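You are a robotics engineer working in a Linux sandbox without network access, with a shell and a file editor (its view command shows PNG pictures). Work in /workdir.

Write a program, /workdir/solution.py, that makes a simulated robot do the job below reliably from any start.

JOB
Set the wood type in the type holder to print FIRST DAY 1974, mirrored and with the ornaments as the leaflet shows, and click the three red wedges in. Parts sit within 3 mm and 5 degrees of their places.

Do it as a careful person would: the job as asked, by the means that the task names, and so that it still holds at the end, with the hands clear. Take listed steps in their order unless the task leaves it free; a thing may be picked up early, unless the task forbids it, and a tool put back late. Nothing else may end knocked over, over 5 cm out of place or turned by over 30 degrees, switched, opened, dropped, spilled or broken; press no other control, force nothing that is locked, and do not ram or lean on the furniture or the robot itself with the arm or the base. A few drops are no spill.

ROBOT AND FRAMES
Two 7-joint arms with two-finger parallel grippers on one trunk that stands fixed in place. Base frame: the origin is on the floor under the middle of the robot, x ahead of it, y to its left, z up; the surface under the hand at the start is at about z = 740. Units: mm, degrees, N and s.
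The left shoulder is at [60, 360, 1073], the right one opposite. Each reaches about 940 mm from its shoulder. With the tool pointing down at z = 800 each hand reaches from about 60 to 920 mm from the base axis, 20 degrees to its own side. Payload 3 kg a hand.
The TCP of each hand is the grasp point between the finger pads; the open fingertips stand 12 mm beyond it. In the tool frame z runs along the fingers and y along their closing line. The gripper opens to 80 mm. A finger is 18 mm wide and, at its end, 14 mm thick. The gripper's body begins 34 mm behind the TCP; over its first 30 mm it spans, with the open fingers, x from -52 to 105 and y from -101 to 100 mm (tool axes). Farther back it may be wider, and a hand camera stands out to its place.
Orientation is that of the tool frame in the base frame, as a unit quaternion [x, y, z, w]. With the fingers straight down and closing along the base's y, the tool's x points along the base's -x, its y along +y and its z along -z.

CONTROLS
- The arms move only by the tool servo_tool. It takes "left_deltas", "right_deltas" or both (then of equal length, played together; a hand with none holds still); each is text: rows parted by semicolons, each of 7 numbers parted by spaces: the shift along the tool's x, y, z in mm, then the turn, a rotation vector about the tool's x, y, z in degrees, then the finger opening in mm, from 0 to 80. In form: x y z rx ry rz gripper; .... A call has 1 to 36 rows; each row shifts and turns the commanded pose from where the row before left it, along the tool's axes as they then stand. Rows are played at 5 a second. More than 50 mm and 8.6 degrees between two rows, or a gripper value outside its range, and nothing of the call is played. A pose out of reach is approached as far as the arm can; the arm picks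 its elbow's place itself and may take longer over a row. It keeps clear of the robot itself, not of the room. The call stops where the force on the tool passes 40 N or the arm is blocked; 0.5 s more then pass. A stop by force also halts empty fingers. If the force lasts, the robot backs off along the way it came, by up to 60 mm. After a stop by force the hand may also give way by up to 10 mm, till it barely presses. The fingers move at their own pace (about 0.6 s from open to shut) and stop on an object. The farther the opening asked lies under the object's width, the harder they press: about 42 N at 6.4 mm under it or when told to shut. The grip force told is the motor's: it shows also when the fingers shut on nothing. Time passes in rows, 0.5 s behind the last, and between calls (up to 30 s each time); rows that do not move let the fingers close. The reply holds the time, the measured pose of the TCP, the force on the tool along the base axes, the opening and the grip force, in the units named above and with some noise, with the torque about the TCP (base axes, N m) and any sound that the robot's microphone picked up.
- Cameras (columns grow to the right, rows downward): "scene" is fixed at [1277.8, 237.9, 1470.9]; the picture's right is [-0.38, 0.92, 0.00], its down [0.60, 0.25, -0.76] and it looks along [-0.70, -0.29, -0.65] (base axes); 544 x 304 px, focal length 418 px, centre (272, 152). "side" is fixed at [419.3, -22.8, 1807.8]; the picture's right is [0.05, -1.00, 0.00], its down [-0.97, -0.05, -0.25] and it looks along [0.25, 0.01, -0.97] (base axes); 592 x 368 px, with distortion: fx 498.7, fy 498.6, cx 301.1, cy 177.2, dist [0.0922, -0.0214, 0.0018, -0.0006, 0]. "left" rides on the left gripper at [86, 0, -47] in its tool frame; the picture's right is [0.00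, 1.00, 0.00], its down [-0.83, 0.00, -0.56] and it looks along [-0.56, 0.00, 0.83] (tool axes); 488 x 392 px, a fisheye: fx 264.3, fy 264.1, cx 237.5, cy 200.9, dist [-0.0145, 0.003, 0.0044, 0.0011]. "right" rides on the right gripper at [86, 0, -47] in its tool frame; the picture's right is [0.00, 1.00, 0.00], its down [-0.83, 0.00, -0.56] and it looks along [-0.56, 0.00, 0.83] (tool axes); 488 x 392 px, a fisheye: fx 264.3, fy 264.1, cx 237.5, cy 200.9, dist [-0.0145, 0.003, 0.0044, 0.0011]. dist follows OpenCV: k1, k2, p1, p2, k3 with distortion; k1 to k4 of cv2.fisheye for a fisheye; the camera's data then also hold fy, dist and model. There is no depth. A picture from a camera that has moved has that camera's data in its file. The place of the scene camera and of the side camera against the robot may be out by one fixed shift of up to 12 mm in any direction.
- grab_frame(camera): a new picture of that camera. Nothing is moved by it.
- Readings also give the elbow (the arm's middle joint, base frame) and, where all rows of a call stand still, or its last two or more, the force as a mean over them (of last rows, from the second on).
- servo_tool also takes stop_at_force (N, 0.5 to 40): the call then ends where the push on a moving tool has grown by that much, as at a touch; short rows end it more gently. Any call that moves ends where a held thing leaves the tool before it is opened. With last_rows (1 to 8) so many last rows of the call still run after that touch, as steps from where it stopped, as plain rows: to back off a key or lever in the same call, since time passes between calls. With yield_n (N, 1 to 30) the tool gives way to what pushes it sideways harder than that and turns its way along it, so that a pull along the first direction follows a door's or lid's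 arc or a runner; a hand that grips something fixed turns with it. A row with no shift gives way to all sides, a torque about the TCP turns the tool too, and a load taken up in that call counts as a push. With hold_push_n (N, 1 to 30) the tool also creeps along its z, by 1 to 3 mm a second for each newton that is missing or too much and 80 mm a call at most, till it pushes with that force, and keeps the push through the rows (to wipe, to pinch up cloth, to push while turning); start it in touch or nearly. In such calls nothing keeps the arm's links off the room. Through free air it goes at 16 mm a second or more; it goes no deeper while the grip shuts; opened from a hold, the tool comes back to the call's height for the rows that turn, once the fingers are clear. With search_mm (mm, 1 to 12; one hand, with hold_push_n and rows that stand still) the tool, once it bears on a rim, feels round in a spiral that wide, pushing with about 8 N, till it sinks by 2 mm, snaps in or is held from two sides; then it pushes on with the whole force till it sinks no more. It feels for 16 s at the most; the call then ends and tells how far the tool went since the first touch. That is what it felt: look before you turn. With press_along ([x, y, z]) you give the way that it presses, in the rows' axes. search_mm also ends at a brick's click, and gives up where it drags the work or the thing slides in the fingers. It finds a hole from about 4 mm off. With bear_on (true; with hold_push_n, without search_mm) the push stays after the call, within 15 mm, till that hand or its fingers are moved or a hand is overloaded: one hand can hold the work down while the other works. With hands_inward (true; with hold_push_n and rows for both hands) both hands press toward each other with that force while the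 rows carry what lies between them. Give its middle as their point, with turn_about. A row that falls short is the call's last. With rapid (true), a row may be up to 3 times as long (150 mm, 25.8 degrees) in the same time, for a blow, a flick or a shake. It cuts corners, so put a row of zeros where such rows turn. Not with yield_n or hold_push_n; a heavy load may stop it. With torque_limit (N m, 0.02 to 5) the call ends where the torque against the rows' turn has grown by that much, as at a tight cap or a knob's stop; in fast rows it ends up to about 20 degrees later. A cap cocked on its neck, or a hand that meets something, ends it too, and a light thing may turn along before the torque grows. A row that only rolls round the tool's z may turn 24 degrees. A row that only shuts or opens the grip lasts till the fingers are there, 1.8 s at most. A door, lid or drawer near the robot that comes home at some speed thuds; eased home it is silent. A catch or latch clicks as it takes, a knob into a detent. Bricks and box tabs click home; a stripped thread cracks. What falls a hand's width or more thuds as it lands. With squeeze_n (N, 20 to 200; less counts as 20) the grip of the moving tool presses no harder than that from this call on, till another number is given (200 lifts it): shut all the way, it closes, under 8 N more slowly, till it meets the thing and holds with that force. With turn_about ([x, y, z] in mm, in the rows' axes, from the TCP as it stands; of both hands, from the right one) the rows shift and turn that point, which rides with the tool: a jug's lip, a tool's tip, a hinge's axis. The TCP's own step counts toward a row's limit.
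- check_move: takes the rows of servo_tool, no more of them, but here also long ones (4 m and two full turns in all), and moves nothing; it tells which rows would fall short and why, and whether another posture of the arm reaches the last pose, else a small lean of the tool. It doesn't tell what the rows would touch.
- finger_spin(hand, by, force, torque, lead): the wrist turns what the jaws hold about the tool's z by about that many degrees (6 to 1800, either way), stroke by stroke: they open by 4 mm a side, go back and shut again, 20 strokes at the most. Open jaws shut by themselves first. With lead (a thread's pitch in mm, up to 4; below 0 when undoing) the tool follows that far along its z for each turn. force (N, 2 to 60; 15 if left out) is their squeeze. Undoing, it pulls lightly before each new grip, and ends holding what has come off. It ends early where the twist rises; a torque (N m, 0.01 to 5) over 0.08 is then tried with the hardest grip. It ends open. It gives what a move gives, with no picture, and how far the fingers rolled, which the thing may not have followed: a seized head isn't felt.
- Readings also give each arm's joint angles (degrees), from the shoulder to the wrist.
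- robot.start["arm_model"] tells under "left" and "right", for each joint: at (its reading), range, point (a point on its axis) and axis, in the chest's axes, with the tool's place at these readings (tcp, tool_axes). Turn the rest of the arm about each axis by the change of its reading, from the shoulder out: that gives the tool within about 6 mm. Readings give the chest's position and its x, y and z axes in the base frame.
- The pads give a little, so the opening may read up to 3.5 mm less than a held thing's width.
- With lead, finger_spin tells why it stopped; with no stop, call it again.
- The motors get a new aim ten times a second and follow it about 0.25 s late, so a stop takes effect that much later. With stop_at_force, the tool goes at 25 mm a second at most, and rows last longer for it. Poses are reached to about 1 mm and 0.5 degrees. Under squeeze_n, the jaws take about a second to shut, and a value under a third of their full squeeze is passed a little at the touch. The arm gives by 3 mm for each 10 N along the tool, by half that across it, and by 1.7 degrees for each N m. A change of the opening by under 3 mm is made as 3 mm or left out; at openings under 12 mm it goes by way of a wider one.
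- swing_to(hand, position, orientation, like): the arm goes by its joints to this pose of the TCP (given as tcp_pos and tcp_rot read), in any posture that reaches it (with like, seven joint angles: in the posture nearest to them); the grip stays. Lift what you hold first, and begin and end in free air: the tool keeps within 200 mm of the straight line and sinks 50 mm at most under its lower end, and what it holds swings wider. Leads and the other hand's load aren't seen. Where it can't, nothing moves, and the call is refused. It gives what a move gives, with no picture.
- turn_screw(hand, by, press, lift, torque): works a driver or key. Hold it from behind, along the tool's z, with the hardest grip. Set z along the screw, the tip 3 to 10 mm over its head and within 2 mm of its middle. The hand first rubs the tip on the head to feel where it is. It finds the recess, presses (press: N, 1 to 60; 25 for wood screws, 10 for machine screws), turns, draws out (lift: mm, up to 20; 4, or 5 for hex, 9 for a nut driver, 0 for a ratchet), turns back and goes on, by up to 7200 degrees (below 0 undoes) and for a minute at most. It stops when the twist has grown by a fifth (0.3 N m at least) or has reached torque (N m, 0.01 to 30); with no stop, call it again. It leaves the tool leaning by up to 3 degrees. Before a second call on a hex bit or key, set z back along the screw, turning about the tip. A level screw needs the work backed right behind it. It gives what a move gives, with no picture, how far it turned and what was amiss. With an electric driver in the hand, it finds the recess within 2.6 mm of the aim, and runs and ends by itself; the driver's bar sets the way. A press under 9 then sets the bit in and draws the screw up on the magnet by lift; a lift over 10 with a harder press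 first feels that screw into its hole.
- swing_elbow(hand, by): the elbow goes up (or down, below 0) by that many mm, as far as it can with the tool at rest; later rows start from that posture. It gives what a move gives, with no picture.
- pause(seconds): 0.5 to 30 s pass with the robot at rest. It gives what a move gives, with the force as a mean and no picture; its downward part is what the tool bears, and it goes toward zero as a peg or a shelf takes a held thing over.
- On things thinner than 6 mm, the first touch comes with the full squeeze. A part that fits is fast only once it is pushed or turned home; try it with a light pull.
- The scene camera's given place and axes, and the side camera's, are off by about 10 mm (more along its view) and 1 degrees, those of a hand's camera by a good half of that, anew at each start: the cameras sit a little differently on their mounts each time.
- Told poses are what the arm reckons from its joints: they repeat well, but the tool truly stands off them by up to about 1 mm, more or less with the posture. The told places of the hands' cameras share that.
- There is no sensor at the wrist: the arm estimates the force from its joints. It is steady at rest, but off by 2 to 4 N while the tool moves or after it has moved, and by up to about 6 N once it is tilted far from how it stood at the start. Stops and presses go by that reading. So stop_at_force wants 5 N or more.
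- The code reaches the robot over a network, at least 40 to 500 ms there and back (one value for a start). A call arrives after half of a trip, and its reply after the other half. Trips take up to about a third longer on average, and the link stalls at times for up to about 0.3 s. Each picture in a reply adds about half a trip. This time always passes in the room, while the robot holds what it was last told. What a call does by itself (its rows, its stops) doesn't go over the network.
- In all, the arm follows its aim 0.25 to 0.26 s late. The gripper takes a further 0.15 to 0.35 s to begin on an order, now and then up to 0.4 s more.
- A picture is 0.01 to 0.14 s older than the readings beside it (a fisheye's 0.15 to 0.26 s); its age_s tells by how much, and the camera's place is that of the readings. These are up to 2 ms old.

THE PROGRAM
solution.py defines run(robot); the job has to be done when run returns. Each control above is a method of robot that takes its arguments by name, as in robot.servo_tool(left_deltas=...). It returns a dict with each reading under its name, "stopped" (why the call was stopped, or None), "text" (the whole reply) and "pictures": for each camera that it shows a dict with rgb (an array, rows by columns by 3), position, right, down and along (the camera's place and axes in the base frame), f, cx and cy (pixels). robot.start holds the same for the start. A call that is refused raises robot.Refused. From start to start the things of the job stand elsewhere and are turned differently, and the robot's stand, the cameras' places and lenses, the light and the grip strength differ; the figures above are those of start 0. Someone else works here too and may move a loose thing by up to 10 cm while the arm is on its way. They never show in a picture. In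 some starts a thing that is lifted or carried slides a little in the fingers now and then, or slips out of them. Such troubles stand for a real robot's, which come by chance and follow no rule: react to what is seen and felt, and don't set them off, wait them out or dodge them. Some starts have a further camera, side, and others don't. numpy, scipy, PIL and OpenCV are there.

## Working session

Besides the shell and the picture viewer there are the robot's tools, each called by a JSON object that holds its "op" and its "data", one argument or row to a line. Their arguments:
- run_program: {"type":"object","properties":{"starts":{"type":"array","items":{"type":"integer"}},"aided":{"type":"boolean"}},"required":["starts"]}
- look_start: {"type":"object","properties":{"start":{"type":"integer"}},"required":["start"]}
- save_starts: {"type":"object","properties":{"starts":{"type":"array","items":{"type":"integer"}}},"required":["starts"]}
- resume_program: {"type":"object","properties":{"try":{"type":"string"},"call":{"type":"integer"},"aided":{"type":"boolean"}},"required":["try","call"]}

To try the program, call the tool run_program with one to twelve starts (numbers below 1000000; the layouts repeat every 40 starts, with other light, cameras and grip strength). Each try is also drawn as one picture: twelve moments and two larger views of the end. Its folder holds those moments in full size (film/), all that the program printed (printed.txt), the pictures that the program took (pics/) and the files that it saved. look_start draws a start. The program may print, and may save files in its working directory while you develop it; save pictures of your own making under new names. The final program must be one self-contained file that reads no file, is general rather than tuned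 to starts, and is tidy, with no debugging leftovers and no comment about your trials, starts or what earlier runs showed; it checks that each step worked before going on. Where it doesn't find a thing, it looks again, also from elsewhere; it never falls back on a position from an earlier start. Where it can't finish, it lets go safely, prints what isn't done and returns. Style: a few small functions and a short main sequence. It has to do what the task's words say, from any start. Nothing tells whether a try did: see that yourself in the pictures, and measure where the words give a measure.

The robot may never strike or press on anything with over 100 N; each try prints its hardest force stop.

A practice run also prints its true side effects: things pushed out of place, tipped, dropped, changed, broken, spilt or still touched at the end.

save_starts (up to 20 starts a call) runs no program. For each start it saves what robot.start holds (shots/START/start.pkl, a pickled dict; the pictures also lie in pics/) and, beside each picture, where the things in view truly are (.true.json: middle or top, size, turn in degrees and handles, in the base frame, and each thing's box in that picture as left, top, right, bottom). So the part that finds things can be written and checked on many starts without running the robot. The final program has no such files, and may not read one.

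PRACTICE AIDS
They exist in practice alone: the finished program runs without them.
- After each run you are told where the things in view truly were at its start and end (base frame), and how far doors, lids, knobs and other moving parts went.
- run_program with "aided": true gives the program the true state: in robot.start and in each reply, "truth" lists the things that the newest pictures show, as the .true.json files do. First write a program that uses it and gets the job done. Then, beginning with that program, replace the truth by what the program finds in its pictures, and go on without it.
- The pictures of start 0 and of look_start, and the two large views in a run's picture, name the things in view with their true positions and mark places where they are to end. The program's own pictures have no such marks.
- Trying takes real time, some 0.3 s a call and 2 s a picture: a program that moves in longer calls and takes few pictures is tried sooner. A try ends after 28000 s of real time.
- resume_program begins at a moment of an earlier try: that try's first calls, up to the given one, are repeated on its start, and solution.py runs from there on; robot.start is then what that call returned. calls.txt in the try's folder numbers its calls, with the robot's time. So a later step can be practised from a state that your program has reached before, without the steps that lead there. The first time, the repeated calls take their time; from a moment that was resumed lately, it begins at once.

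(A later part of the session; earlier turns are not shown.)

View /workdir/view/a.png

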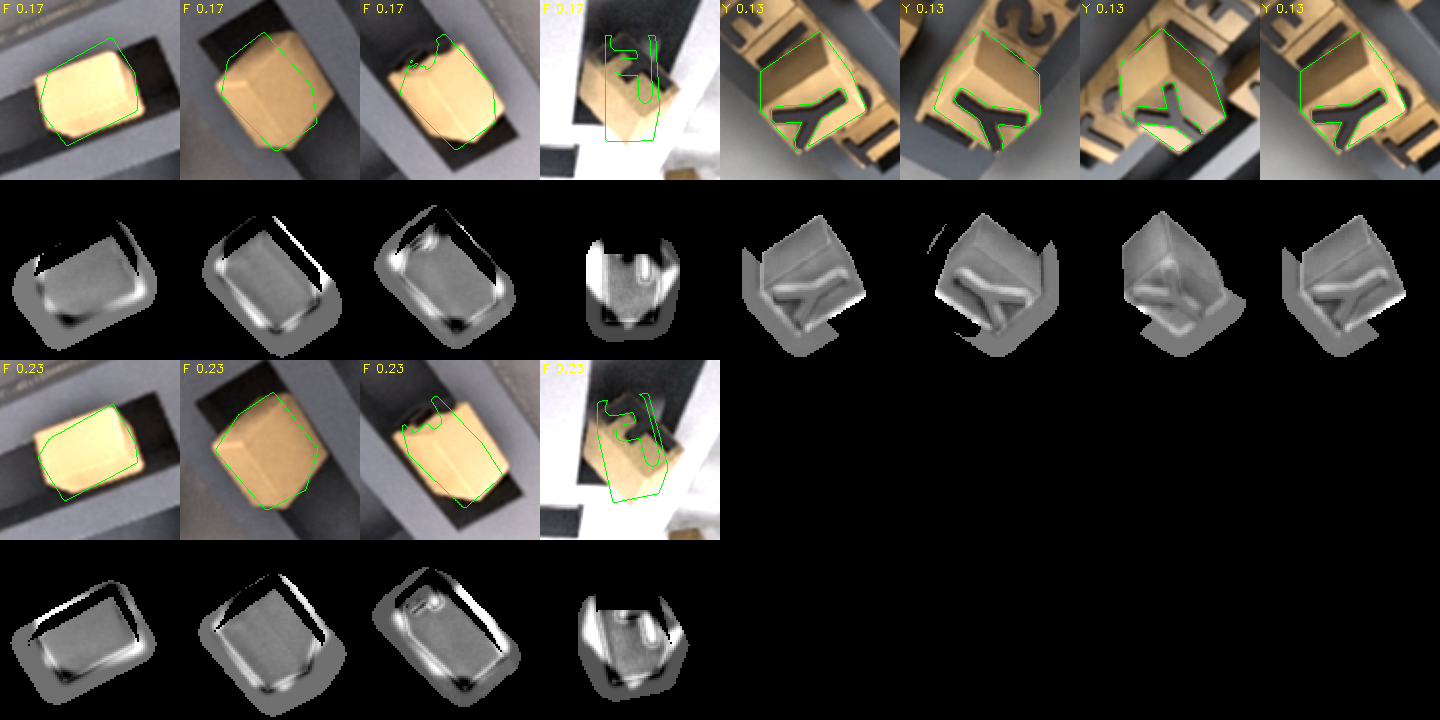

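```bash
cd /workdir/dev; cat build.sh; wc -l parts/*.py; cat parts/a_things.py parts/b_view.py
```

```text
#!/bin/sh
cat /workdir/dev/parts/[a-z]_*.py > /workdir/dev/core.py; cp /workdir/dev/core.py /workdir/solution.py
  215 parts/a_things.py
  190 parts/b_view.py
  174 parts/c_find.py
   79 parts/d_parts.py
  177 parts/e_hand.py
  326 parts/f_scene.py
  181 parts/g_plan.py
  333 parts/h_job.py
 1675 total
"""Set FIRST DAY 1974 in wood type, mirrored, in the type holder and click the three wedges in.

Lengths are in mm, angles in degrees, poses are 4 x 4 matrices in the base frame. A part's own frame has its
origin in the middle of its foot, x along the row and z up to its face.
"""
from contextlib import suppress
from dataclasses import dataclass, field
from functools import cached_property, lru_cache
from itertools import product

import cv2
import numpy as np
from scipy.ndimage import gaussian_filter1d
from scipy.optimize import differential_evolution, least_squares, minimize
from scipy.spatial import KDTree
from scipy.spatial.transform import Rotation
import sys; sys.path.insert(0, '/workdir/dev'); from dbg import LOG  # DEBUG

# ---------------------------------------------------------------- what the things look like

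TABLE = 740.0
RIM, FLOOR = TABLE + 22, TABLE + 10
BODY, FACE = 20.4, 23.0
STROKE, ROUNDING = 2.8, 0.3

# Width along the row, depth across it and the strokes of the face, mirrored as they are cut.
KINDS = {
    "F": (13.0, 20.6, "3 -7.4 3 7.2 -3.6 7.2; 3 .2 -2.4 .2"),
    "I": (10.0, 20.6, "0 -7.4 0 7.4"),
    "R": (14.9, 20.6, "3.8 -7.3 3.8 7.1 -.9 7.1 -2.9 6 -4 3.4 -3.2 .6 -.6 -.4 3.8 -.4; -.3 -1 -4.2 -7.3"),
    "S": (14.4, 20.6, "-3.5 4.9 -1.2 6.9 2.2 6.5 3.8 3.7 2.8 1 -2.8 -1 -3.8 -3.7 -2.2 -6.5 1.2 -6.9 3.5 -4.9"),
    "T": (15.6, 20.6, "-5.2 7.3 5.2 7.3; 0 7.3 0 -7.3"),
    "D": (16.0, 20.6, "4.4 -7.3 4.4 7.3 0 7.1 -2.6 5.8 -4.5 2.2 -4.5 -2.2 -2.6 -5.8 0 -7.1 4.4 -7.3"),
    "A": (17.2, 20.6, "-5.5 -7.5 0 7.4 5.5 -7.5; -3.5 -2.9 3.5 -2.9"),
    "Y": (16.4, 20.6, "-4.9 7.3 0 -.2 4.9 7.3; 0 -.2 0 -7.3"),
    "1": (11.6, 20.6, "-1.7 -7.3 -1.7 7.5 2.2 4.5"),
    "9": (14.0, 20.6, "-4.1 3.1 -2.8 6 0 7.3 2.8 6 4 3.1 2.8 .2 0 -1.4 -2.8 .2 -4.1 3.1 -3.6 -2 -1.6 -5.8 1.9 -7.2"),
    "7": (14.2, 20.6, "4.1 7.2 -4.3 7.2 1.4 -7.2"),
    "4": (16.0, 20.6, "-2.2 -7.2 -2.2 7.4 5 -3 -4.7 -3"),
    "star": (16.2, 20.6, "0 6.7 1.5 2.6 5.9 3.4 3 0 5.9 -3.4 1.5 -2.6 0 -6.7 -1.5 -2.6 -5.9 -3.4 -3 0 -5.9 3.4 -1.5 2.6"),
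    "horn": (33.0, 20.6, "-12.4 1 -8 -3.1 -4 -5.6 0 -6.9 4 -5.4 8 -2.5 13.2 3.6; -13.3 .6 -10.9 4.8 -10.3 0;"
                         "0 -6.9 -4.3 -4.8 -4 -.5 0 1.5 4 -.5 4.3 -4.8 0 -6.9"),
    "waves": (33.0, 50.5, ""),
    "wedge": (14.0, 20.6, ""),
    "E": (13.5, 20.6, "-3.5 -7.3 3.3 -7.3 3.3 7.3 -3.5 7.3; 3.3 0 -2.3 0"),
    "L": (12.6, 20.6, "3 7.3 3 -7.3 -3.5 -7.3"),
    "2": (14.7, 20.6, "4 4.4 1.4 7 -1.5 6.9 -3.7 4.5 -3.2 1.7 4.2 -7.2 -4.2 -7.2"),
}
SAME_BOTH_WAYS = {"I", "S", "star", "waves", "wedge"}
WEDGE_HEIGHT, WEDGE_FOOT, WEDGE_TAPER = 20.7, (8.0, 18.8), 8.3

# The holder seen from above: its outline and its pockets as middle x, middle y, length, width.
OUTLINE = (0.0, 0.0, 175.6, 111.3)
POCKETS = [(22.7, 33.4, 83.75, 21.75), (22.7, 0.0, 97.9, 21.75), (22.7, -33.4, 103.9, 21.75), (-61.4, 0.0, 34.2, 51.3)]
EDGE = -1.1  # where its edges show, against its top
# What the leaflet puts into each pocket, from its right end on; a wedge closes each of the three rows.
LINES = [["F", "I", "R", "S", "T"], ["D", "A", "Y", "horn"], ["star", "1", "9", "7", "4", "star"], ["waves"]]

# Leaflets are A3 sheets that lean back. Their dark and their grey pictures, as corners leftward and upward of the
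# middle of the foot: first the job's leaflet, then that of the neighbouring kit.
SHEET, LEAN = (420.0, 297.0), 30.0
LEAFLETS = [
    ("186 222 105 210 114 160 194 172; 80 118 -43 100 -30 24 94 44; -58 108 -196 108 -196 20 -58 20",
     "98 207 3 194 13 141 100 141; -14 221 -96 208 -88 159 -6 172; -114 221 -196 208 -188 158 -106 170;"
     "188 91 106 78 115 28 196 41"),
    ("199 191 176 208 107 180 128 162; 93 66 66 87 -42 49 -11 24; -57 93 -194 93 -194 36 -57 36",
     "96 191 74 208 6 180 25 162; -5 191 -27 208 -95 180 -76 162; -105 191 -127 208 -195 180 -176 162;"
     "199 48 176 64 107 36 128 19"),
]


def numbers(text):
    """Point lists from text: x y x y ..., parted by semicolons."""
    return [np.array(part.split(), float).reshape(-1, 2) for part in text.split(";") if part.strip()]


def grid(*ranges):
    """All combinations of the given x, y and z values, as an array of points."""
    return np.stack(np.meshgrid(*ranges, indexing="ij"), axis=-1).squeeze().astype(float)


def rectangle(x, y, length, width, z=0.0):
    return np.array([[x + i * length / 2, y + j * width / 2, z] for i, j in ((-1, -1), (1, -1), (1, 1), (-1, 1))])


def radius_of(kind):
    return np.linalg.norm([*KINDS[kind][:2], FACE + 3]) / 2


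@lru_cache(None)
def solid(kind):
    """Corners of a part's body and its faces as lists of corner numbers, anticlockwise from outside."""
    size = np.subtract(KINDS[kind][:2], ROUNDING)
    levels = [(size, 0), (size, BODY)]
    if kind == "wedge":
        levels = [(WEDGE_FOOT, 0), (size, WEDGE_TAPER), (size, WEDGE_HEIGHT)]
    corners = np.vstack([rectangle(0, 0, *extent, z) for extent, z in levels])
    last = len(corners) - 4
    sides = [[k + i, k + (i + 1) % 4, k + 4 + (i + 1) % 4, k + 4 + i] for k in range(0, last, 4) for i in range(4)]
    return corners, np.array([[last, last + 1, last + 2, last + 3], [3, 2, 1, 0]] + sides)


@lru_cache(None)
def glyph(kind):
    """The raised face as a bitmap of 8 px a mm, and the matrix that takes its pixels to the part's x, y."""
    width, depth, text = KINDS[kind]
    strokes, thickness = numbers(text), STROKE
    if kind == "waves":
        x = np.linspace(-13.5, 13.5, 25)
        strokes, thickness = [np.c_[x, y - 2.1 * np.sin(x * np.pi / 14)] for y in (-20, -10, 0, 10, 20)], 1.8
    bitmap = np.zeros((int(depth * 8), int(width * 8)), np.uint8)
    middle = (np.array(bitmap.shape[::-1]) - 1) / 2
    lines = [np.int32((stroke * 8 + middle) * 16) for stroke in strokes]
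    if kind == "star":
        cv2.fillPoly(bitmap, lines, 255, shift=4)
    else:
        cv2.polylines(bitmap, lines, False, 255, round(thickness * 8), shift=4)
    return bitmap, np.array([[1 / 8, 0, -middle[0] / 8], [0, 1 / 8, -middle[1] / 8], [0, 0, 1]])


# ---------------------------------------------------------------- poses


def pose(position=(0, 0, 0), turn=(0, 0, 0)):
    """A pose from a position and a rotation vector."""
    matrix = np.eye(4)
    matrix[:3, :3] = cv2.Rodrigues(np.radians(np.array(turn, float)))[0]
    matrix[:3, 3] = position
    return matrix


def upright(x, y, z, yaw):
    return pose((x, y, z), (0, 0, yaw))


def shifted(matrix, shift):
    return pose(shift) @ matrix


def inverse(matrix):
    return np.linalg.inv(matrix)


def apply(matrix, points):
    return np.asarray(points, float) @ matrix[:3, :3].T + matrix[:3, 3]


def turn_of(matrix):
    return Rotation.from_matrix(matrix[:3, :3]).as_rotvec(degrees=True)


def angle_between(a, b):
    return float(np.linalg.norm(turn_of(inverse(a) @ b)))


def yaw_of(matrix):
    return np.degrees(np.arctan2(matrix[1, 0], matrix[0, 0]))


def tilt_of(matrix):
    return np.degrees(np.arccos(np.clip(matrix[2, 2], -1, 1)))


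def wrapped(angle, period=360):
    return (angle + period / 2) % period - period / 2


def unit(vector):
    return vector / np.linalg.norm(vector, axis=-1, keepdims=True)


def apart(a, b):
    """Distance between two points, seen from above."""
    return float(np.hypot(a[0] - b[0], a[1] - b[1]))


@dataclass(eq=False)
class Part:
    kind: str
    pose: np.ndarray
    misfit: float = 0.0
    seated: bool = False
    sure: bool = False
    rivals: dict = field(default_factory=dict)

    @property
    def middle(self):
        return apply(self.pose, (0, 0, BODY / 2))

    @property
    def corners(self):
        size, height = KINDS[self.kind][:2], WEDGE_HEIGHT if self.kind == "wedge" else FACE
        return apply(self.pose, np.vstack([rectangle(0, 0, *size), rectangle(0, 0, *size, height)]))

    @property
    def level(self):
        return self.corners[:, 2].min()

    @property
    def stands(self):
        return tilt_of(self.pose) < 12


def on_level(kind, at, z):
    """A part's pose, raised or lowered till the part touches this level."""
    return shifted(at, (0, 0, z - Part(kind, at).level))


@lru_cache(None)
def rests(kind):
    """The poses in which a part can rest at the origin: standing, on each of its sides, and on its face."""
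    turns = [(0, 0, 0), (0, 90, 0), (0, -90, 0), (90, 0, 0), (-90, 0, 0), (180, 0, 0)]
    return [on_level(kind, pose(turn=turn) @ pose((0, 0, -BODY / 2)), 0) for turn in turns]


# ---------------------------------------------------------------- pictures


class View:
    """A picture of a hand camera, with the camera's true mount taken into account."""

    def __init__(self, picture, camera, tool, opening=80.0):
        self.picture, self.camera, self.tool, self.opening = picture, camera, tool, opening
        left, _, right = np.linalg.svd(np.array([picture[axis] for axis in ("right", "down", "along")], float).T)
        self.told = pose(tool[:3, 3])
        self.told[:3, :3] = left @ right
        if camera.mount is None:
            camera.mount = pose(apply(inverse(self.told), picture["position"]))
        self.focal = np.array([picture["f"], picture.get("fy", picture["f"])])
        self.centre = np.array([picture["cx"], picture["cy"]])
        rgb = np.asarray(picture["rgb"], np.float32)
        if camera.balance is None:
            grey = np.median(rgb[20:200, 100:-100].reshape(-1, 3), axis=0)
            camera.balance = np.float32(grey.mean() / grey)
        glare = np.clip((rgb.min(axis=2, keepdims=True) - 215) / 30, 0, 1)
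        red, green, blue = np.moveaxis(rgb * (camera.balance * (1 - glare) + glare), 2, 0)
        self.grey = (red + green + blue) / 3
        self.wood = np.maximum(np.minimum(red - blue, 3 * (green - blue)), 0)
        self.red = np.maximum(red - green - 1.2 * np.maximum(green - blue, 0), 0)

    @property
    def pose(self):
        return self.told @ self.camera.mount

    @property
    def eye(self):
        return self.pose[:3, 3]

    def bent(self, angle):
        return angle * np.polyval([*self.picture["dist"][::-1], 1], angle ** 2)

    def project(self, points):
        at = self.pose
        local = (np.asarray(points, float) - at[:3, 3]) @ at[:3, :3]
        radius = np.hypot(local[..., :1], local[..., 1:2]) + 1e-9
        return local[..., :2] * self.bent(np.arctan2(radius, local[..., 2:])) / radius * self.focal + self.centre

    @cached_property
    def clear(self):
        """1 where the picture shows the room, 0 outside the lens and on the hand's own fingers."""
        mask = np.zeros(self.grey.shape, np.float32)
        cv2.circle(mask, np.int32(self.centre).tolist(), int(self.focal[0]), 1, -1)
        mask[[0, -1]] = mask[:, [0, -1]] = 0
        for side, (low, high) in product((1, -1), FINGER_OUTLINES):
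            corners = np.array(list(product(*zip(low, high)))) + (0, self.opening / 2, 0)
            outline = self.project(apply(self.tool, corners * (1, side, 1)))
            cv2.fillConvexPoly(mask, cv2.convexHull(np.int32(outline)), 0)
        return mask

    def sample(self, image, points):
        """The image's values where these points (rows by columns by 3) appear."""
        return cv2.remap(image, np.float32(self.project(points)), None, cv2.INTER_LINEAR)

    def shows(self, points):
        return bool(self.sample(self.clear, np.reshape(points, (1, -1, 3))).min() > 0.5)

    def colour_of(self, kind):
        return self.red if kind == "wedge" else self.wood


FINGER_OUTLINES = [((-10, -1, -10), (10, 15, 13)), ((-12, 7, -40), (12, 28, -8)), ((-33, -40, -60), (33, 80, -33))]


class Patch:
    """A small undistorted cut-out of a view round a point, onto which parts can be drawn for comparison."""

    FINE = 3

    def __init__(self, view, point, radius):
        self.view, self.eye = view, view.eye
        along = unit(point - self.eye)
        right = unit(np.cross(view.pose[:3, 1], along))
        axes = np.array([right, np.cross(along, right), along])
        self.scale = min(view.focal[0] / np.linalg.norm(point - self.eye), 48 / radius)
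        focal = self.scale * np.linalg.norm(point - self.eye)
        self.size = 2 * int(radius * self.scale + 3)
        steps = (np.arange(self.size) - (self.size - 1) / 2) / focal
        self.points = self.eye + along + steps[None, :, None] * axes[0] + steps[:, None, None] * axes[1]
        middle = (self.size * self.FINE - 1) / 2
        lens = np.array([[focal * self.FINE, 0, middle], [0, focal * self.FINE, middle], [0, 0, 1]])
        self.matrix = lens @ np.c_[axes, -axes @ self.eye]

    def read(self, image):
        return self.view.sample(image, self.points)

    def canvas(self):
        return np.zeros((self.size * self.FINE,) * 2, np.uint8)

    def outline(self, points):
        image = points @ self.matrix[:, :3].T + self.matrix[:, 3]
        return np.int32(np.clip(image[:, :2] / np.maximum(image[:, 2:], 1), -4000, 4000) * 16)

    def shrunk(self, canvas):
        small = cv2.resize(canvas, (self.size,) * 2, interpolation=cv2.INTER_AREA)
        return cv2.GaussianBlur(np.float32(small) / 255, (5, 5), 0.7)

    def silhouette(self, points):
        return self.shrunk(cv2.fillConvexPoly(self.canvas(), cv2.convexHull(self.outline(points)), 255, shift=4)) > 0.3

    def draw(self, kind, at):
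        """How much of each pixel every face of the part covers with its own colour."""
        corners, faces = solid(kind)
        corners = apply(at, corners)
        normals = np.cross(corners[faces[:, 1]] - corners[faces[:, 0]], corners[faces[:, 2]] - corners[faces[:, 1]])
        facing = faces[np.einsum("ij,ij->i", normals, self.eye - corners[faces[:, 0]]) > 0]
        outline, labels = self.outline(corners), self.canvas()
        for number, face in enumerate(facing):
            cv2.fillConvexPoly(labels, outline[face], number + 1, shift=4)
        if kind != "wedge" and apply(inverse(at), self.eye)[2] > BODY:
            bitmap, to_part = glyph(kind)
            for z in (BODY, (BODY + FACE) / 2, FACE):
                warp = self.matrix @ at @ np.array([[1, 0, 0], [0, 1, 0], [0, 0, z], [0, 0, 1]]) @ to_part
                labels[cv2.warpPerspective(bitmap, warp, labels.shape, flags=cv2.INTER_NEAREST) > 0] = 0
        return np.array([self.shrunk(cv2.compare(labels, n + 1, cv2.CMP_EQ)) for n in range(max(len(facing), 1))])


class Sighting:
    """The pixels of one view that tell about one part: its own and those close round it, but no other part's."""

    def __init__(self, view, part, others=(), margin=4.0):
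        self.patch = patch = Patch(view, part.middle, radius_of(part.kind) + margin)
        self.colour = patch.read(view.colour_of(part.kind))
        corners = part.corners
        if part.seated:
            corners[:, 2] = np.maximum(corners[:, 2], RIM + 1)
        own = np.uint8(patch.silhouette(corners))
        depth = cv2.distanceTransform(own, cv2.DIST_L2, 3) - cv2.distanceTransform(1 - own, cv2.DIST_L2, 3)
        self.used = (depth > -margin * patch.scale - 1) & (patch.read(view.clear) > 0.9)
        self.used &= (own > 0) | ~patch.silhouette(part.corners)
        distance = np.linalg.norm(part.middle - patch.eye)
        for other in others:
            if unit(other.middle - patch.eye) @ unit(part.middle - patch.eye) > np.cos(75 / distance):
                covered = cv2.dilate(np.uint8(patch.silhouette(other.corners)), np.ones((5, 5))) > 0
                behind = np.linalg.norm(other.middle - patch.eye) > distance
                self.used &= ~(covered & (depth < 2)) if behind else ~covered
        self.seen = float(self.used[depth > 0].mean()) if own.any() else 0.0
        self.blank = not self.used.any() or self.colour[self.used].std() < 4

    def errors(self, kind, at):
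        """What the drawn part leaves unexplained in the picture, with free shading and sharpness."""
        faces = self.patch.draw(kind, at)
        whole, colour = faces.sum(axis=0), self.colour[self.used]
        rows, columns = np.indices(whole.shape) / self.patch.size - 0.5
        blur = cv2.GaussianBlur(whole, (0, 0), 1.2) - whole
        terms = np.vstack([[np.ones_like(whole), whole, blur, whole * rows, whole * columns], faces])[:, self.used]
        gains = np.linalg.solve(terms @ terms.T + np.diag([1e-3, 1e-3, 0.3, 1, 1] + [3.0] * len(faces)), terms @ colour)
        return (colour - gains @ terms * (gains[1] > 0) + self.blank * 5) / (2 * colour.std() + 1)


FREE = np.diag([1, 1, 1, 4, 4, 4.0])
ON_LEVEL = FREE[[0, 1, 5]]
GOOD_FIT = 0.23


def nudged(at, step):
    """A part's pose after a small shift and turn about its middle, both along the base's axes."""
    middle = apply(at, (0, 0, BODY / 2))
    return pose(middle + step[:3], step[3:]) @ pose(-middle) @ at


def fit_part(views, part, others=(), freedoms=ON_LEVEL, rounds=6):
    """The part moved along the given freedoms to where its drawing matches the views best."""
    at, misfit = part.pose, 9.0
    for number in range(rounds):
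        if number % 3 == 0:
            guess = Part(part.kind, at, seated=part.seated)
            sightings = [Sighting(view, guess, [other for other in others if other is not part]) for view in views]
            sightings = [sighting for sighting in sightings if sighting.seen > 0.3]
            if all(sighting.blank for sighting in sightings):
                return Part(part.kind, at, 9.0, part.seated)
            probe = (1.0 if number == 0 else 0.5) / min(sighting.patch.scale for sighting in sightings)

        def errors(amounts):
            return np.concatenate([s.errors(part.kind, nudged(at, amounts @ freedoms)) for s in sightings])

        now = errors(np.zeros(len(freedoms)))
        slopes = np.array([errors(step) - errors(-step) for step in np.eye(len(freedoms)) * probe]) / (2 * probe)
        weighted = slopes / np.hypot(1, now / 0.25)
        step = -np.linalg.solve(weighted @ slopes.T + 0.3 * np.eye(len(freedoms)), weighted @ now)
        trials = {k: float(np.sqrt(np.mean(errors(np.clip(k * step, -3, 3)) ** 2))) for k in (0.5, 1, 2)}
        best = min(trials, key=trials.get)
        at, misfit = nudged(at, np.clip(best * step, -3, 3) @ freedoms), trials[best]
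    return Part(part.kind, at, misfit, part.seated)
```

```bash
cd /workdir/dev; cat parts/c_find.py parts/d_parts.py
```

```text
# ---------------------------------------------------------------- finding the leaflets and the holder


def sheet_pose(x, y, yaw):
    """A leaflet's frame: y along its foot, z up the sheet, x out of its back."""
    return upright(x, y, TABLE, yaw) @ pose(turn=(0, LEAN, 0)) @ pose((0, 0, 6))


def screened(view, points, leaflets):
    """Which of the points lie behind a leaflet in this view, or right on it."""
    hidden = np.zeros(points.shape[:-1], bool)
    for leaflet in leaflets:
        eye, ends = (apply(inverse(leaflet), at) + (13, 0, 0) for at in (view.eye, points))
        through = eye + (ends - eye) * (eye[0] / (eye[0] - ends[..., :1] + 1e-9))
        inside = (np.abs(through[..., 1]) < SHEET[0] / 2 + 4) & (np.abs(through[..., 2] - SHEET[1] / 2) < SHEET[1] / 2)
        hidden |= inside & (eye[0] * ends[..., 0] < 0)
    return hidden


def contrast(image, valid, reach):
    """The brightness against that of the surroundings, 0 where nothing is seen."""
    level, valid = np.log(np.float32(image) + 12), np.float32(valid)
    around = cv2.GaussianBlur(level * valid, (0, 0), reach) / (cv2.GaussianBlur(valid, (0, 0), reach) + 1e-6)
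    return (level - around) * valid


def mosaic(views, points, reach, leaflets=()):
    """The contrast on a plane of points, from all views together."""
    total, count = 0.0, 0.3
    for view in views:
        valid = (view.sample(view.clear, points) > 0.9) & ~screened(view, points, leaflets)
        total, count = total + contrast(view.sample(view.grey, points), valid, reach), count + valid
    return np.float32(total / count)


def best_match(image, template):
    """The highest correlation, and the row and column of the template's corner there."""
    _, score, _, (column, row) = cv2.minMaxLoc(cv2.matchTemplate(image + grain(image.shape), template, cv2.TM_CCOEFF_NORMED))
    return score, row, column


def grain(shape):
    """A fine chequer that keeps blank areas from matching anything."""
    return np.float32(np.indices(shape).sum(axis=0) % 2) * 0.1


def find_leaflet(views, pictures, xs=(650, 1100), ys=(-700, 900)):
    """The pose of the leaflet with these pictures that stands within the given bounds, or None."""
    across, up = np.arange(-SHEET[0] / 2, SHEET[0] / 2 + 1, 5), np.arange(0, SHEET[1] - 40, 5)
    drawn = np.full((len(across), len(up)), 180, np.uint8)
    for text, grey in zip(pictures, (50, 110)):
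        cv2.fillPoly(drawn, [np.int32((quad - (across[0], 0))[:, ::-1] * 16 / 5) for quad in numbers(text)], grey, shift=4)
    template = contrast(cv2.GaussianBlur(drawn, (0, 0), 0.8), drawn > 0, 8)
    line, tries = np.arange(*ys, 5), []
    for x in np.arange(*xs, 10):
        score, row, _ = best_match(mosaic(views, apply(sheet_pose(x, 0, 0), grid(0, line, up)), 8), template)
        tries.append((score, x, line[row] - across[0]))

    def mismatch(place):
        return -best_match(mosaic(views, apply(sheet_pose(*place), grid(0, across, up)), 8), template)[0]

    start = np.array([*max(tries)[1:], 0.0])
    steps = np.vstack([start, start + np.diag([6, 6, 2])])
    found = minimize(mismatch, start, method="Nelder-Mead", options=dict(initial_simplex=steps, xatol=0.3, fatol=1e-3))
    LOG.say("leaflet", found.x, found.fun)  # DEBUG
    return sheet_pose(*found.x) if found.fun < -0.5 else None


def search_holder(views, leaflets, middle=(650, 100), reach=(400, 650), filling=()):
    """The rough pose of the holder, with these parts in it, somewhere round the given middle; or None."""
    xs, ys = (np.arange(m - r, m + r, 3.0) for m, r in zip(middle, reach))
    image, tries = mosaic(views, grid(xs, ys, RIM), 7, leaflets), []
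    shapes = [(rectangle(*OUTLINE), 80)] + [(rectangle(*pocket), 35) for pocket in POCKETS]
    shapes += [(part.corners[:4], 130) for part in filling]
    for yaw in range(0, 360, 6):
        drawn = np.full((73, 73), 130, np.uint8)
        for corners, grey in shapes:
            corners = apply(upright(108, 108, 0, yaw), corners)
            cv2.fillConvexPoly(drawn, np.int32(corners[:, 1::-1] * 16 / 3), grey, shift=4)
        tries.append((*best_match(image, contrast(cv2.GaussianBlur(drawn, (0, 0), 0.8), drawn > 0, 7)), yaw))
    score, row, column, yaw = max(tries)
    LOG.say("holder search", score, xs[row + 36], ys[column + 36], yaw)  # DEBUG
    return upright(xs[row + 36], ys[column + 36], RIM, yaw) if score > 0.35 else None


@lru_cache(None)
def rim_points():
    """Points on the holder's top edges, the way along each edge, the way onto the top, and which edge a pocket."""
    rows = []
    for number, box in enumerate([OUTLINE] + POCKETS):
        corners = rectangle(*box, EDGE)
        for start, end in zip(corners, np.roll(corners, -1, axis=0)):
            along, length = unit(end - start), np.linalg.norm(end - start)
            onto = np.cross(along, (0, 0, 1 if number else -1))
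            places = np.linspace(4, length - 4, max(5, round(length / 5)))
            rows += [(start + along * place, along, onto, number > 0) for place in places]
    return [np.array(column) for column in zip(*rows)]


def uncovered(view, parts, margin=3):
    """1 where the view shows neither the hand nor one of the parts, nor is within so many pixels of them."""
    usable = view.clear.copy()
    for part in parts:
        cv2.fillConvexPoly(usable, cv2.convexHull(np.int32(view.project(part.corners))), 0)
    return cv2.erode(usable, np.ones((2 * margin + 1,) * 2))


def rim_in_view(view, holder, reach, usable):
    """The rim points that can be seen, the pixels where their edges are, the edges' normals and their strengths."""
    points, along, onto, pocket = rim_points()
    pixels = view.project(apply(holder, points))
    tangents = unit(view.project(apply(holder, points + along / 10)) - pixels)
    normals = tangents[:, ::-1] * (1, -1)
    normals *= np.sign(np.sum(normals * (view.project(apply(holder, points + onto / 10)) - pixels), axis=1))[:, None]
    steps = np.arange(-reach - 2, reach + 2.01, 0.25)
    lines = np.float32(pixels[:, None] + steps[:, None] * normals[:, None])
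    profiles = np.mean([cv2.remap(view.grey, lines + np.float32(k * tangents[:, None]), None, cv2.INTER_LINEAR)
                        for k in range(-2, 3)], axis=0)
    slopes = gaussian_filter1d((profiles / (profiles.max(axis=1, keepdims=True) + 5)) ** 1.6, 2.5, axis=1, order=1)
    slopes[~pocket] = np.abs(slopes[~pocket])
    peak = slopes[:, 7:-7].argmax(axis=1) + 7
    before, top, after = (slopes[np.arange(len(peak)), peak + k] for k in (-1, 0, 1))
    offsets = steps[peak] + np.clip((before - after) / np.minimum(before - 2 * top + after, -1e-9) / 8, -0.25, 0.25)
    strength = np.clip(top / 0.03, 0, 1) * (np.abs(offsets) < reach)
    side = np.sum(unit(points - apply(inverse(holder), view.eye)) * onto, axis=1)
    edge_on = ~pocket & (side > 0) & (side < 0.15)
    seen = (cv2.remap(usable, np.float32(pixels[None]), None, cv2.INTER_LINEAR)[0] > 0.9) & ~edge_on
    return points[seen], (pixels + offsets[:, None] * normals)[seen], normals[seen], strength[seen], pocket[seen]


def fit_holder(view, guess, parts=(), reaches=(10, 8, 6, 4, 3, 2, 2), trust=0.5):
    """The holder's pose as its edges show it in this view, and the share of its edges that fit it.

    The parts hide some of the edges; trust tells how firmly the holder is taken to lie on the table.
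    """
    usable, holder, share = uncovered(view, parts), guess, 0.0
    for reach in reaches:
        points, pixels, normals, strength, pocket = rim_in_view(view, holder, reach, usable)
        if len(points) < 50:
            return guess, 0.0
        weights = strength * np.where(pocket, 1, 0.5)

        def distances(step):
            at = holder @ pose(step[:3], step[3:6])
            return np.sum((view.project(apply(at, points)) - pixels) * normals, axis=1) - step[6] * pocket

        def errors(step):
            at, scale = holder @ pose(step[:3], step[3:6]), reach / 5
            misses = distances(step) * weights
            robust = np.sign(misses) * scale * np.sqrt(np.log1p((misses / scale) ** 2))
            level = np.r_[at[2, 3] - RIM, at[2, :2] * 400] * trust * (1 if reach < 5 else 10)
            return np.r_[robust, level, step[:6] / 100, step[6] * 2]

        step = least_squares(errors, np.zeros(7), max_nfev=12).x
        share = float(np.average((np.abs(distances(step)) < 0.9) & (strength > 0.3), weights=1 + 2 * pocket))
        holder = holder @ pose(step[:3], step[3:6])
    return holder, share


def solve_mount(camera, views, holders):
    """The mount under which the holder lies still on the table in all views, that holder, and each view's miss."""
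    corners = rectangle(*OUTLINE)
    seen = [apply(inverse(view.pose) @ holder, corners) for view, holder in zip(views, holders)]

    def misses(values):
        mount, wanted = camera.mount @ pose(values[:3], values[3:6]), apply(upright(*values[6:8], RIM, values[8]), corners)
        return np.array([apply(view.told @ mount, points) - wanted for view, points in zip(views, seen)])

    first = np.r_[np.zeros(6), holders[-1][:2, 3], yaw_of(holders[-1])]
    found = least_squares(lambda values: np.r_[misses(values).ravel(), values[:3] / 20, values[3:6]], first, loss="soft_l1").x
    mount = camera.mount @ pose(found[:3], found[3:6])
    return mount, upright(*found[6:8], RIM, found[8]), np.abs(misses(found)).max(axis=(1, 2))


# ---------------------------------------------------------------- finding the parts


def slant(view, points):
    """How many degrees from straight down the view looks at the points."""
    return np.degrees(np.arccos(unit(view.eye - points)[..., 2]))


def coloured_spots(views, leaflets, known=(), level=TABLE):
    """Places on a level where all views that can tell show a small wooden or red thing that isn't known."""
    points = grid(np.arange(250, 1050, 2), np.arange(-600, 750, 2), level + 13)
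    least = np.full(points.shape[:2], np.inf, np.float32)
    disc = cv2.getStructuringElement(cv2.MORPH_ELLIPSE, (37, 37))
    for view in views:
        valid = (view.sample(view.clear, points) > 0.9) & (slant(view, points) < 62) & ~screened(view, points, leaflets)
        colour = view.sample(np.maximum(view.wood, view.red), points)
        colour -= 2 * cv2.morphologyEx(cv2.GaussianBlur(colour, (0, 0), 2), cv2.MORPH_OPEN, disc)
        colour *= valid * view.sample(uncovered(view, known), points)
        light = cv2.GaussianBlur(view.sample(view.grey, points), (0, 0), 15)
        share = cv2.GaussianBlur(colour, (0, 0), 3) / (light + 20)
        least = np.where(cv2.erode(np.uint8(valid), np.ones((7, 7))) > 0, np.minimum(least, share), least)
    least[np.isinf(least)] = 0
    peaks = (least == cv2.dilate(least, np.ones((15, 15)))) & (least > 0.05)
    return points[peaks][np.argsort(-least[peaks])]


def likely_parts(view, spot, others, kinds, level, fallen):
    """Parts of these kinds round the spot that look like what the view shows there, the likeliest first."""
    tries, height = [], level + BODY / 2
    image = view.colour_of(kinds[0]) * uncovered(view, others, 0)
    for kind in kinds:
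        slack = 0.75 * radius_of(kind)
        patch = Patch(view, np.r_[spot[:2], height], radius_of(kind) + slack)
        colour, cut = patch.read(image), round(slack * patch.scale)
        yaws = range(0, 180 if kind in SAME_BOTH_WAYS and not fallen else 360, 15)
        for rest, yaw in product(rests(kind)[:None if fallen else 1], yaws):
            at = upright(*spot[:2], level, yaw) @ rest
            score, row, column = best_match(colour, patch.draw(kind, at).sum(axis=0)[cut:-cut, cut:-cut])
            rays = patch.points[tuple(patch.size // 2 + np.array([[row - cut, 0], [column - cut, 0]]))] - view.eye
            there, here = rays * (height - view.eye[2]) / rays[:, 2:]
            tries.append(Part(kind, shifted(at, there - here), -score, seated=TABLE + 5 < level < RIM - 5))
    return sorted(tries, key=lambda part: part.misfit)


def recognise(views, spot, others, level=TABLE, fallen=None):
    """The standing part that fits best at a spot, with the misfits of the kinds that come close.

    If fallen names a kind, it is the best fitting part of that kind instead, however it rests.
    """
    near = grid(spot[0] + np.arange(-6, 7, 3), spot[1] + np.arange(-6, 7, 3), level + BODY / 2)
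    red = views[0].sample(views[0].red, near).mean() > views[0].sample(views[0].wood, near).mean()
    kinds, chosen = [fallen] if fallen else [kind for kind in KINDS if (kind == "wedge") == red], []
    for view in views[:None if fallen else 1]:
        wanted = len(chosen) + (4 if fallen else 5)
        for part in likely_parts(view, spot, others, kinds, level, fallen):
            if len(chosen) < wanted and not any(alike(part, other, 40) for other in chosen):
                chosen.append(part)
    fits = sorted((fit_part(views, part, others) for part in chosen), key=lambda part: part.misfit)
    fits[0].rivals = {part.kind: part.misfit for part in fits[::-1]}
    return fits[0]


def alike(part, other, degrees):
    """Whether two parts are of one kind and turned alike."""
    turns = [angle_between(other.pose, at) for at in same_looking(part.kind, part.pose)]
    return part.kind == other.kind and min(turns) < degrees


def same_looking(kind, at):
    return [at, at @ upright(0, 0, 0, 180)] if kind in SAME_BOTH_WAYS else [at]


def best_views(views, spot, leaflets, number=2):
    """The views that show a spot largest."""
    round_it = np.add(spot, rectangle(0, 0, 24, 24))
    good = [view for view in views if view.shows(round_it) and not screened(view, round_it, leaflets).any()]
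    return sorted(good, key=lambda view: np.linalg.norm(view.eye - spot) ** 2 / (view.eye[2] - spot[2]))[:number]
```

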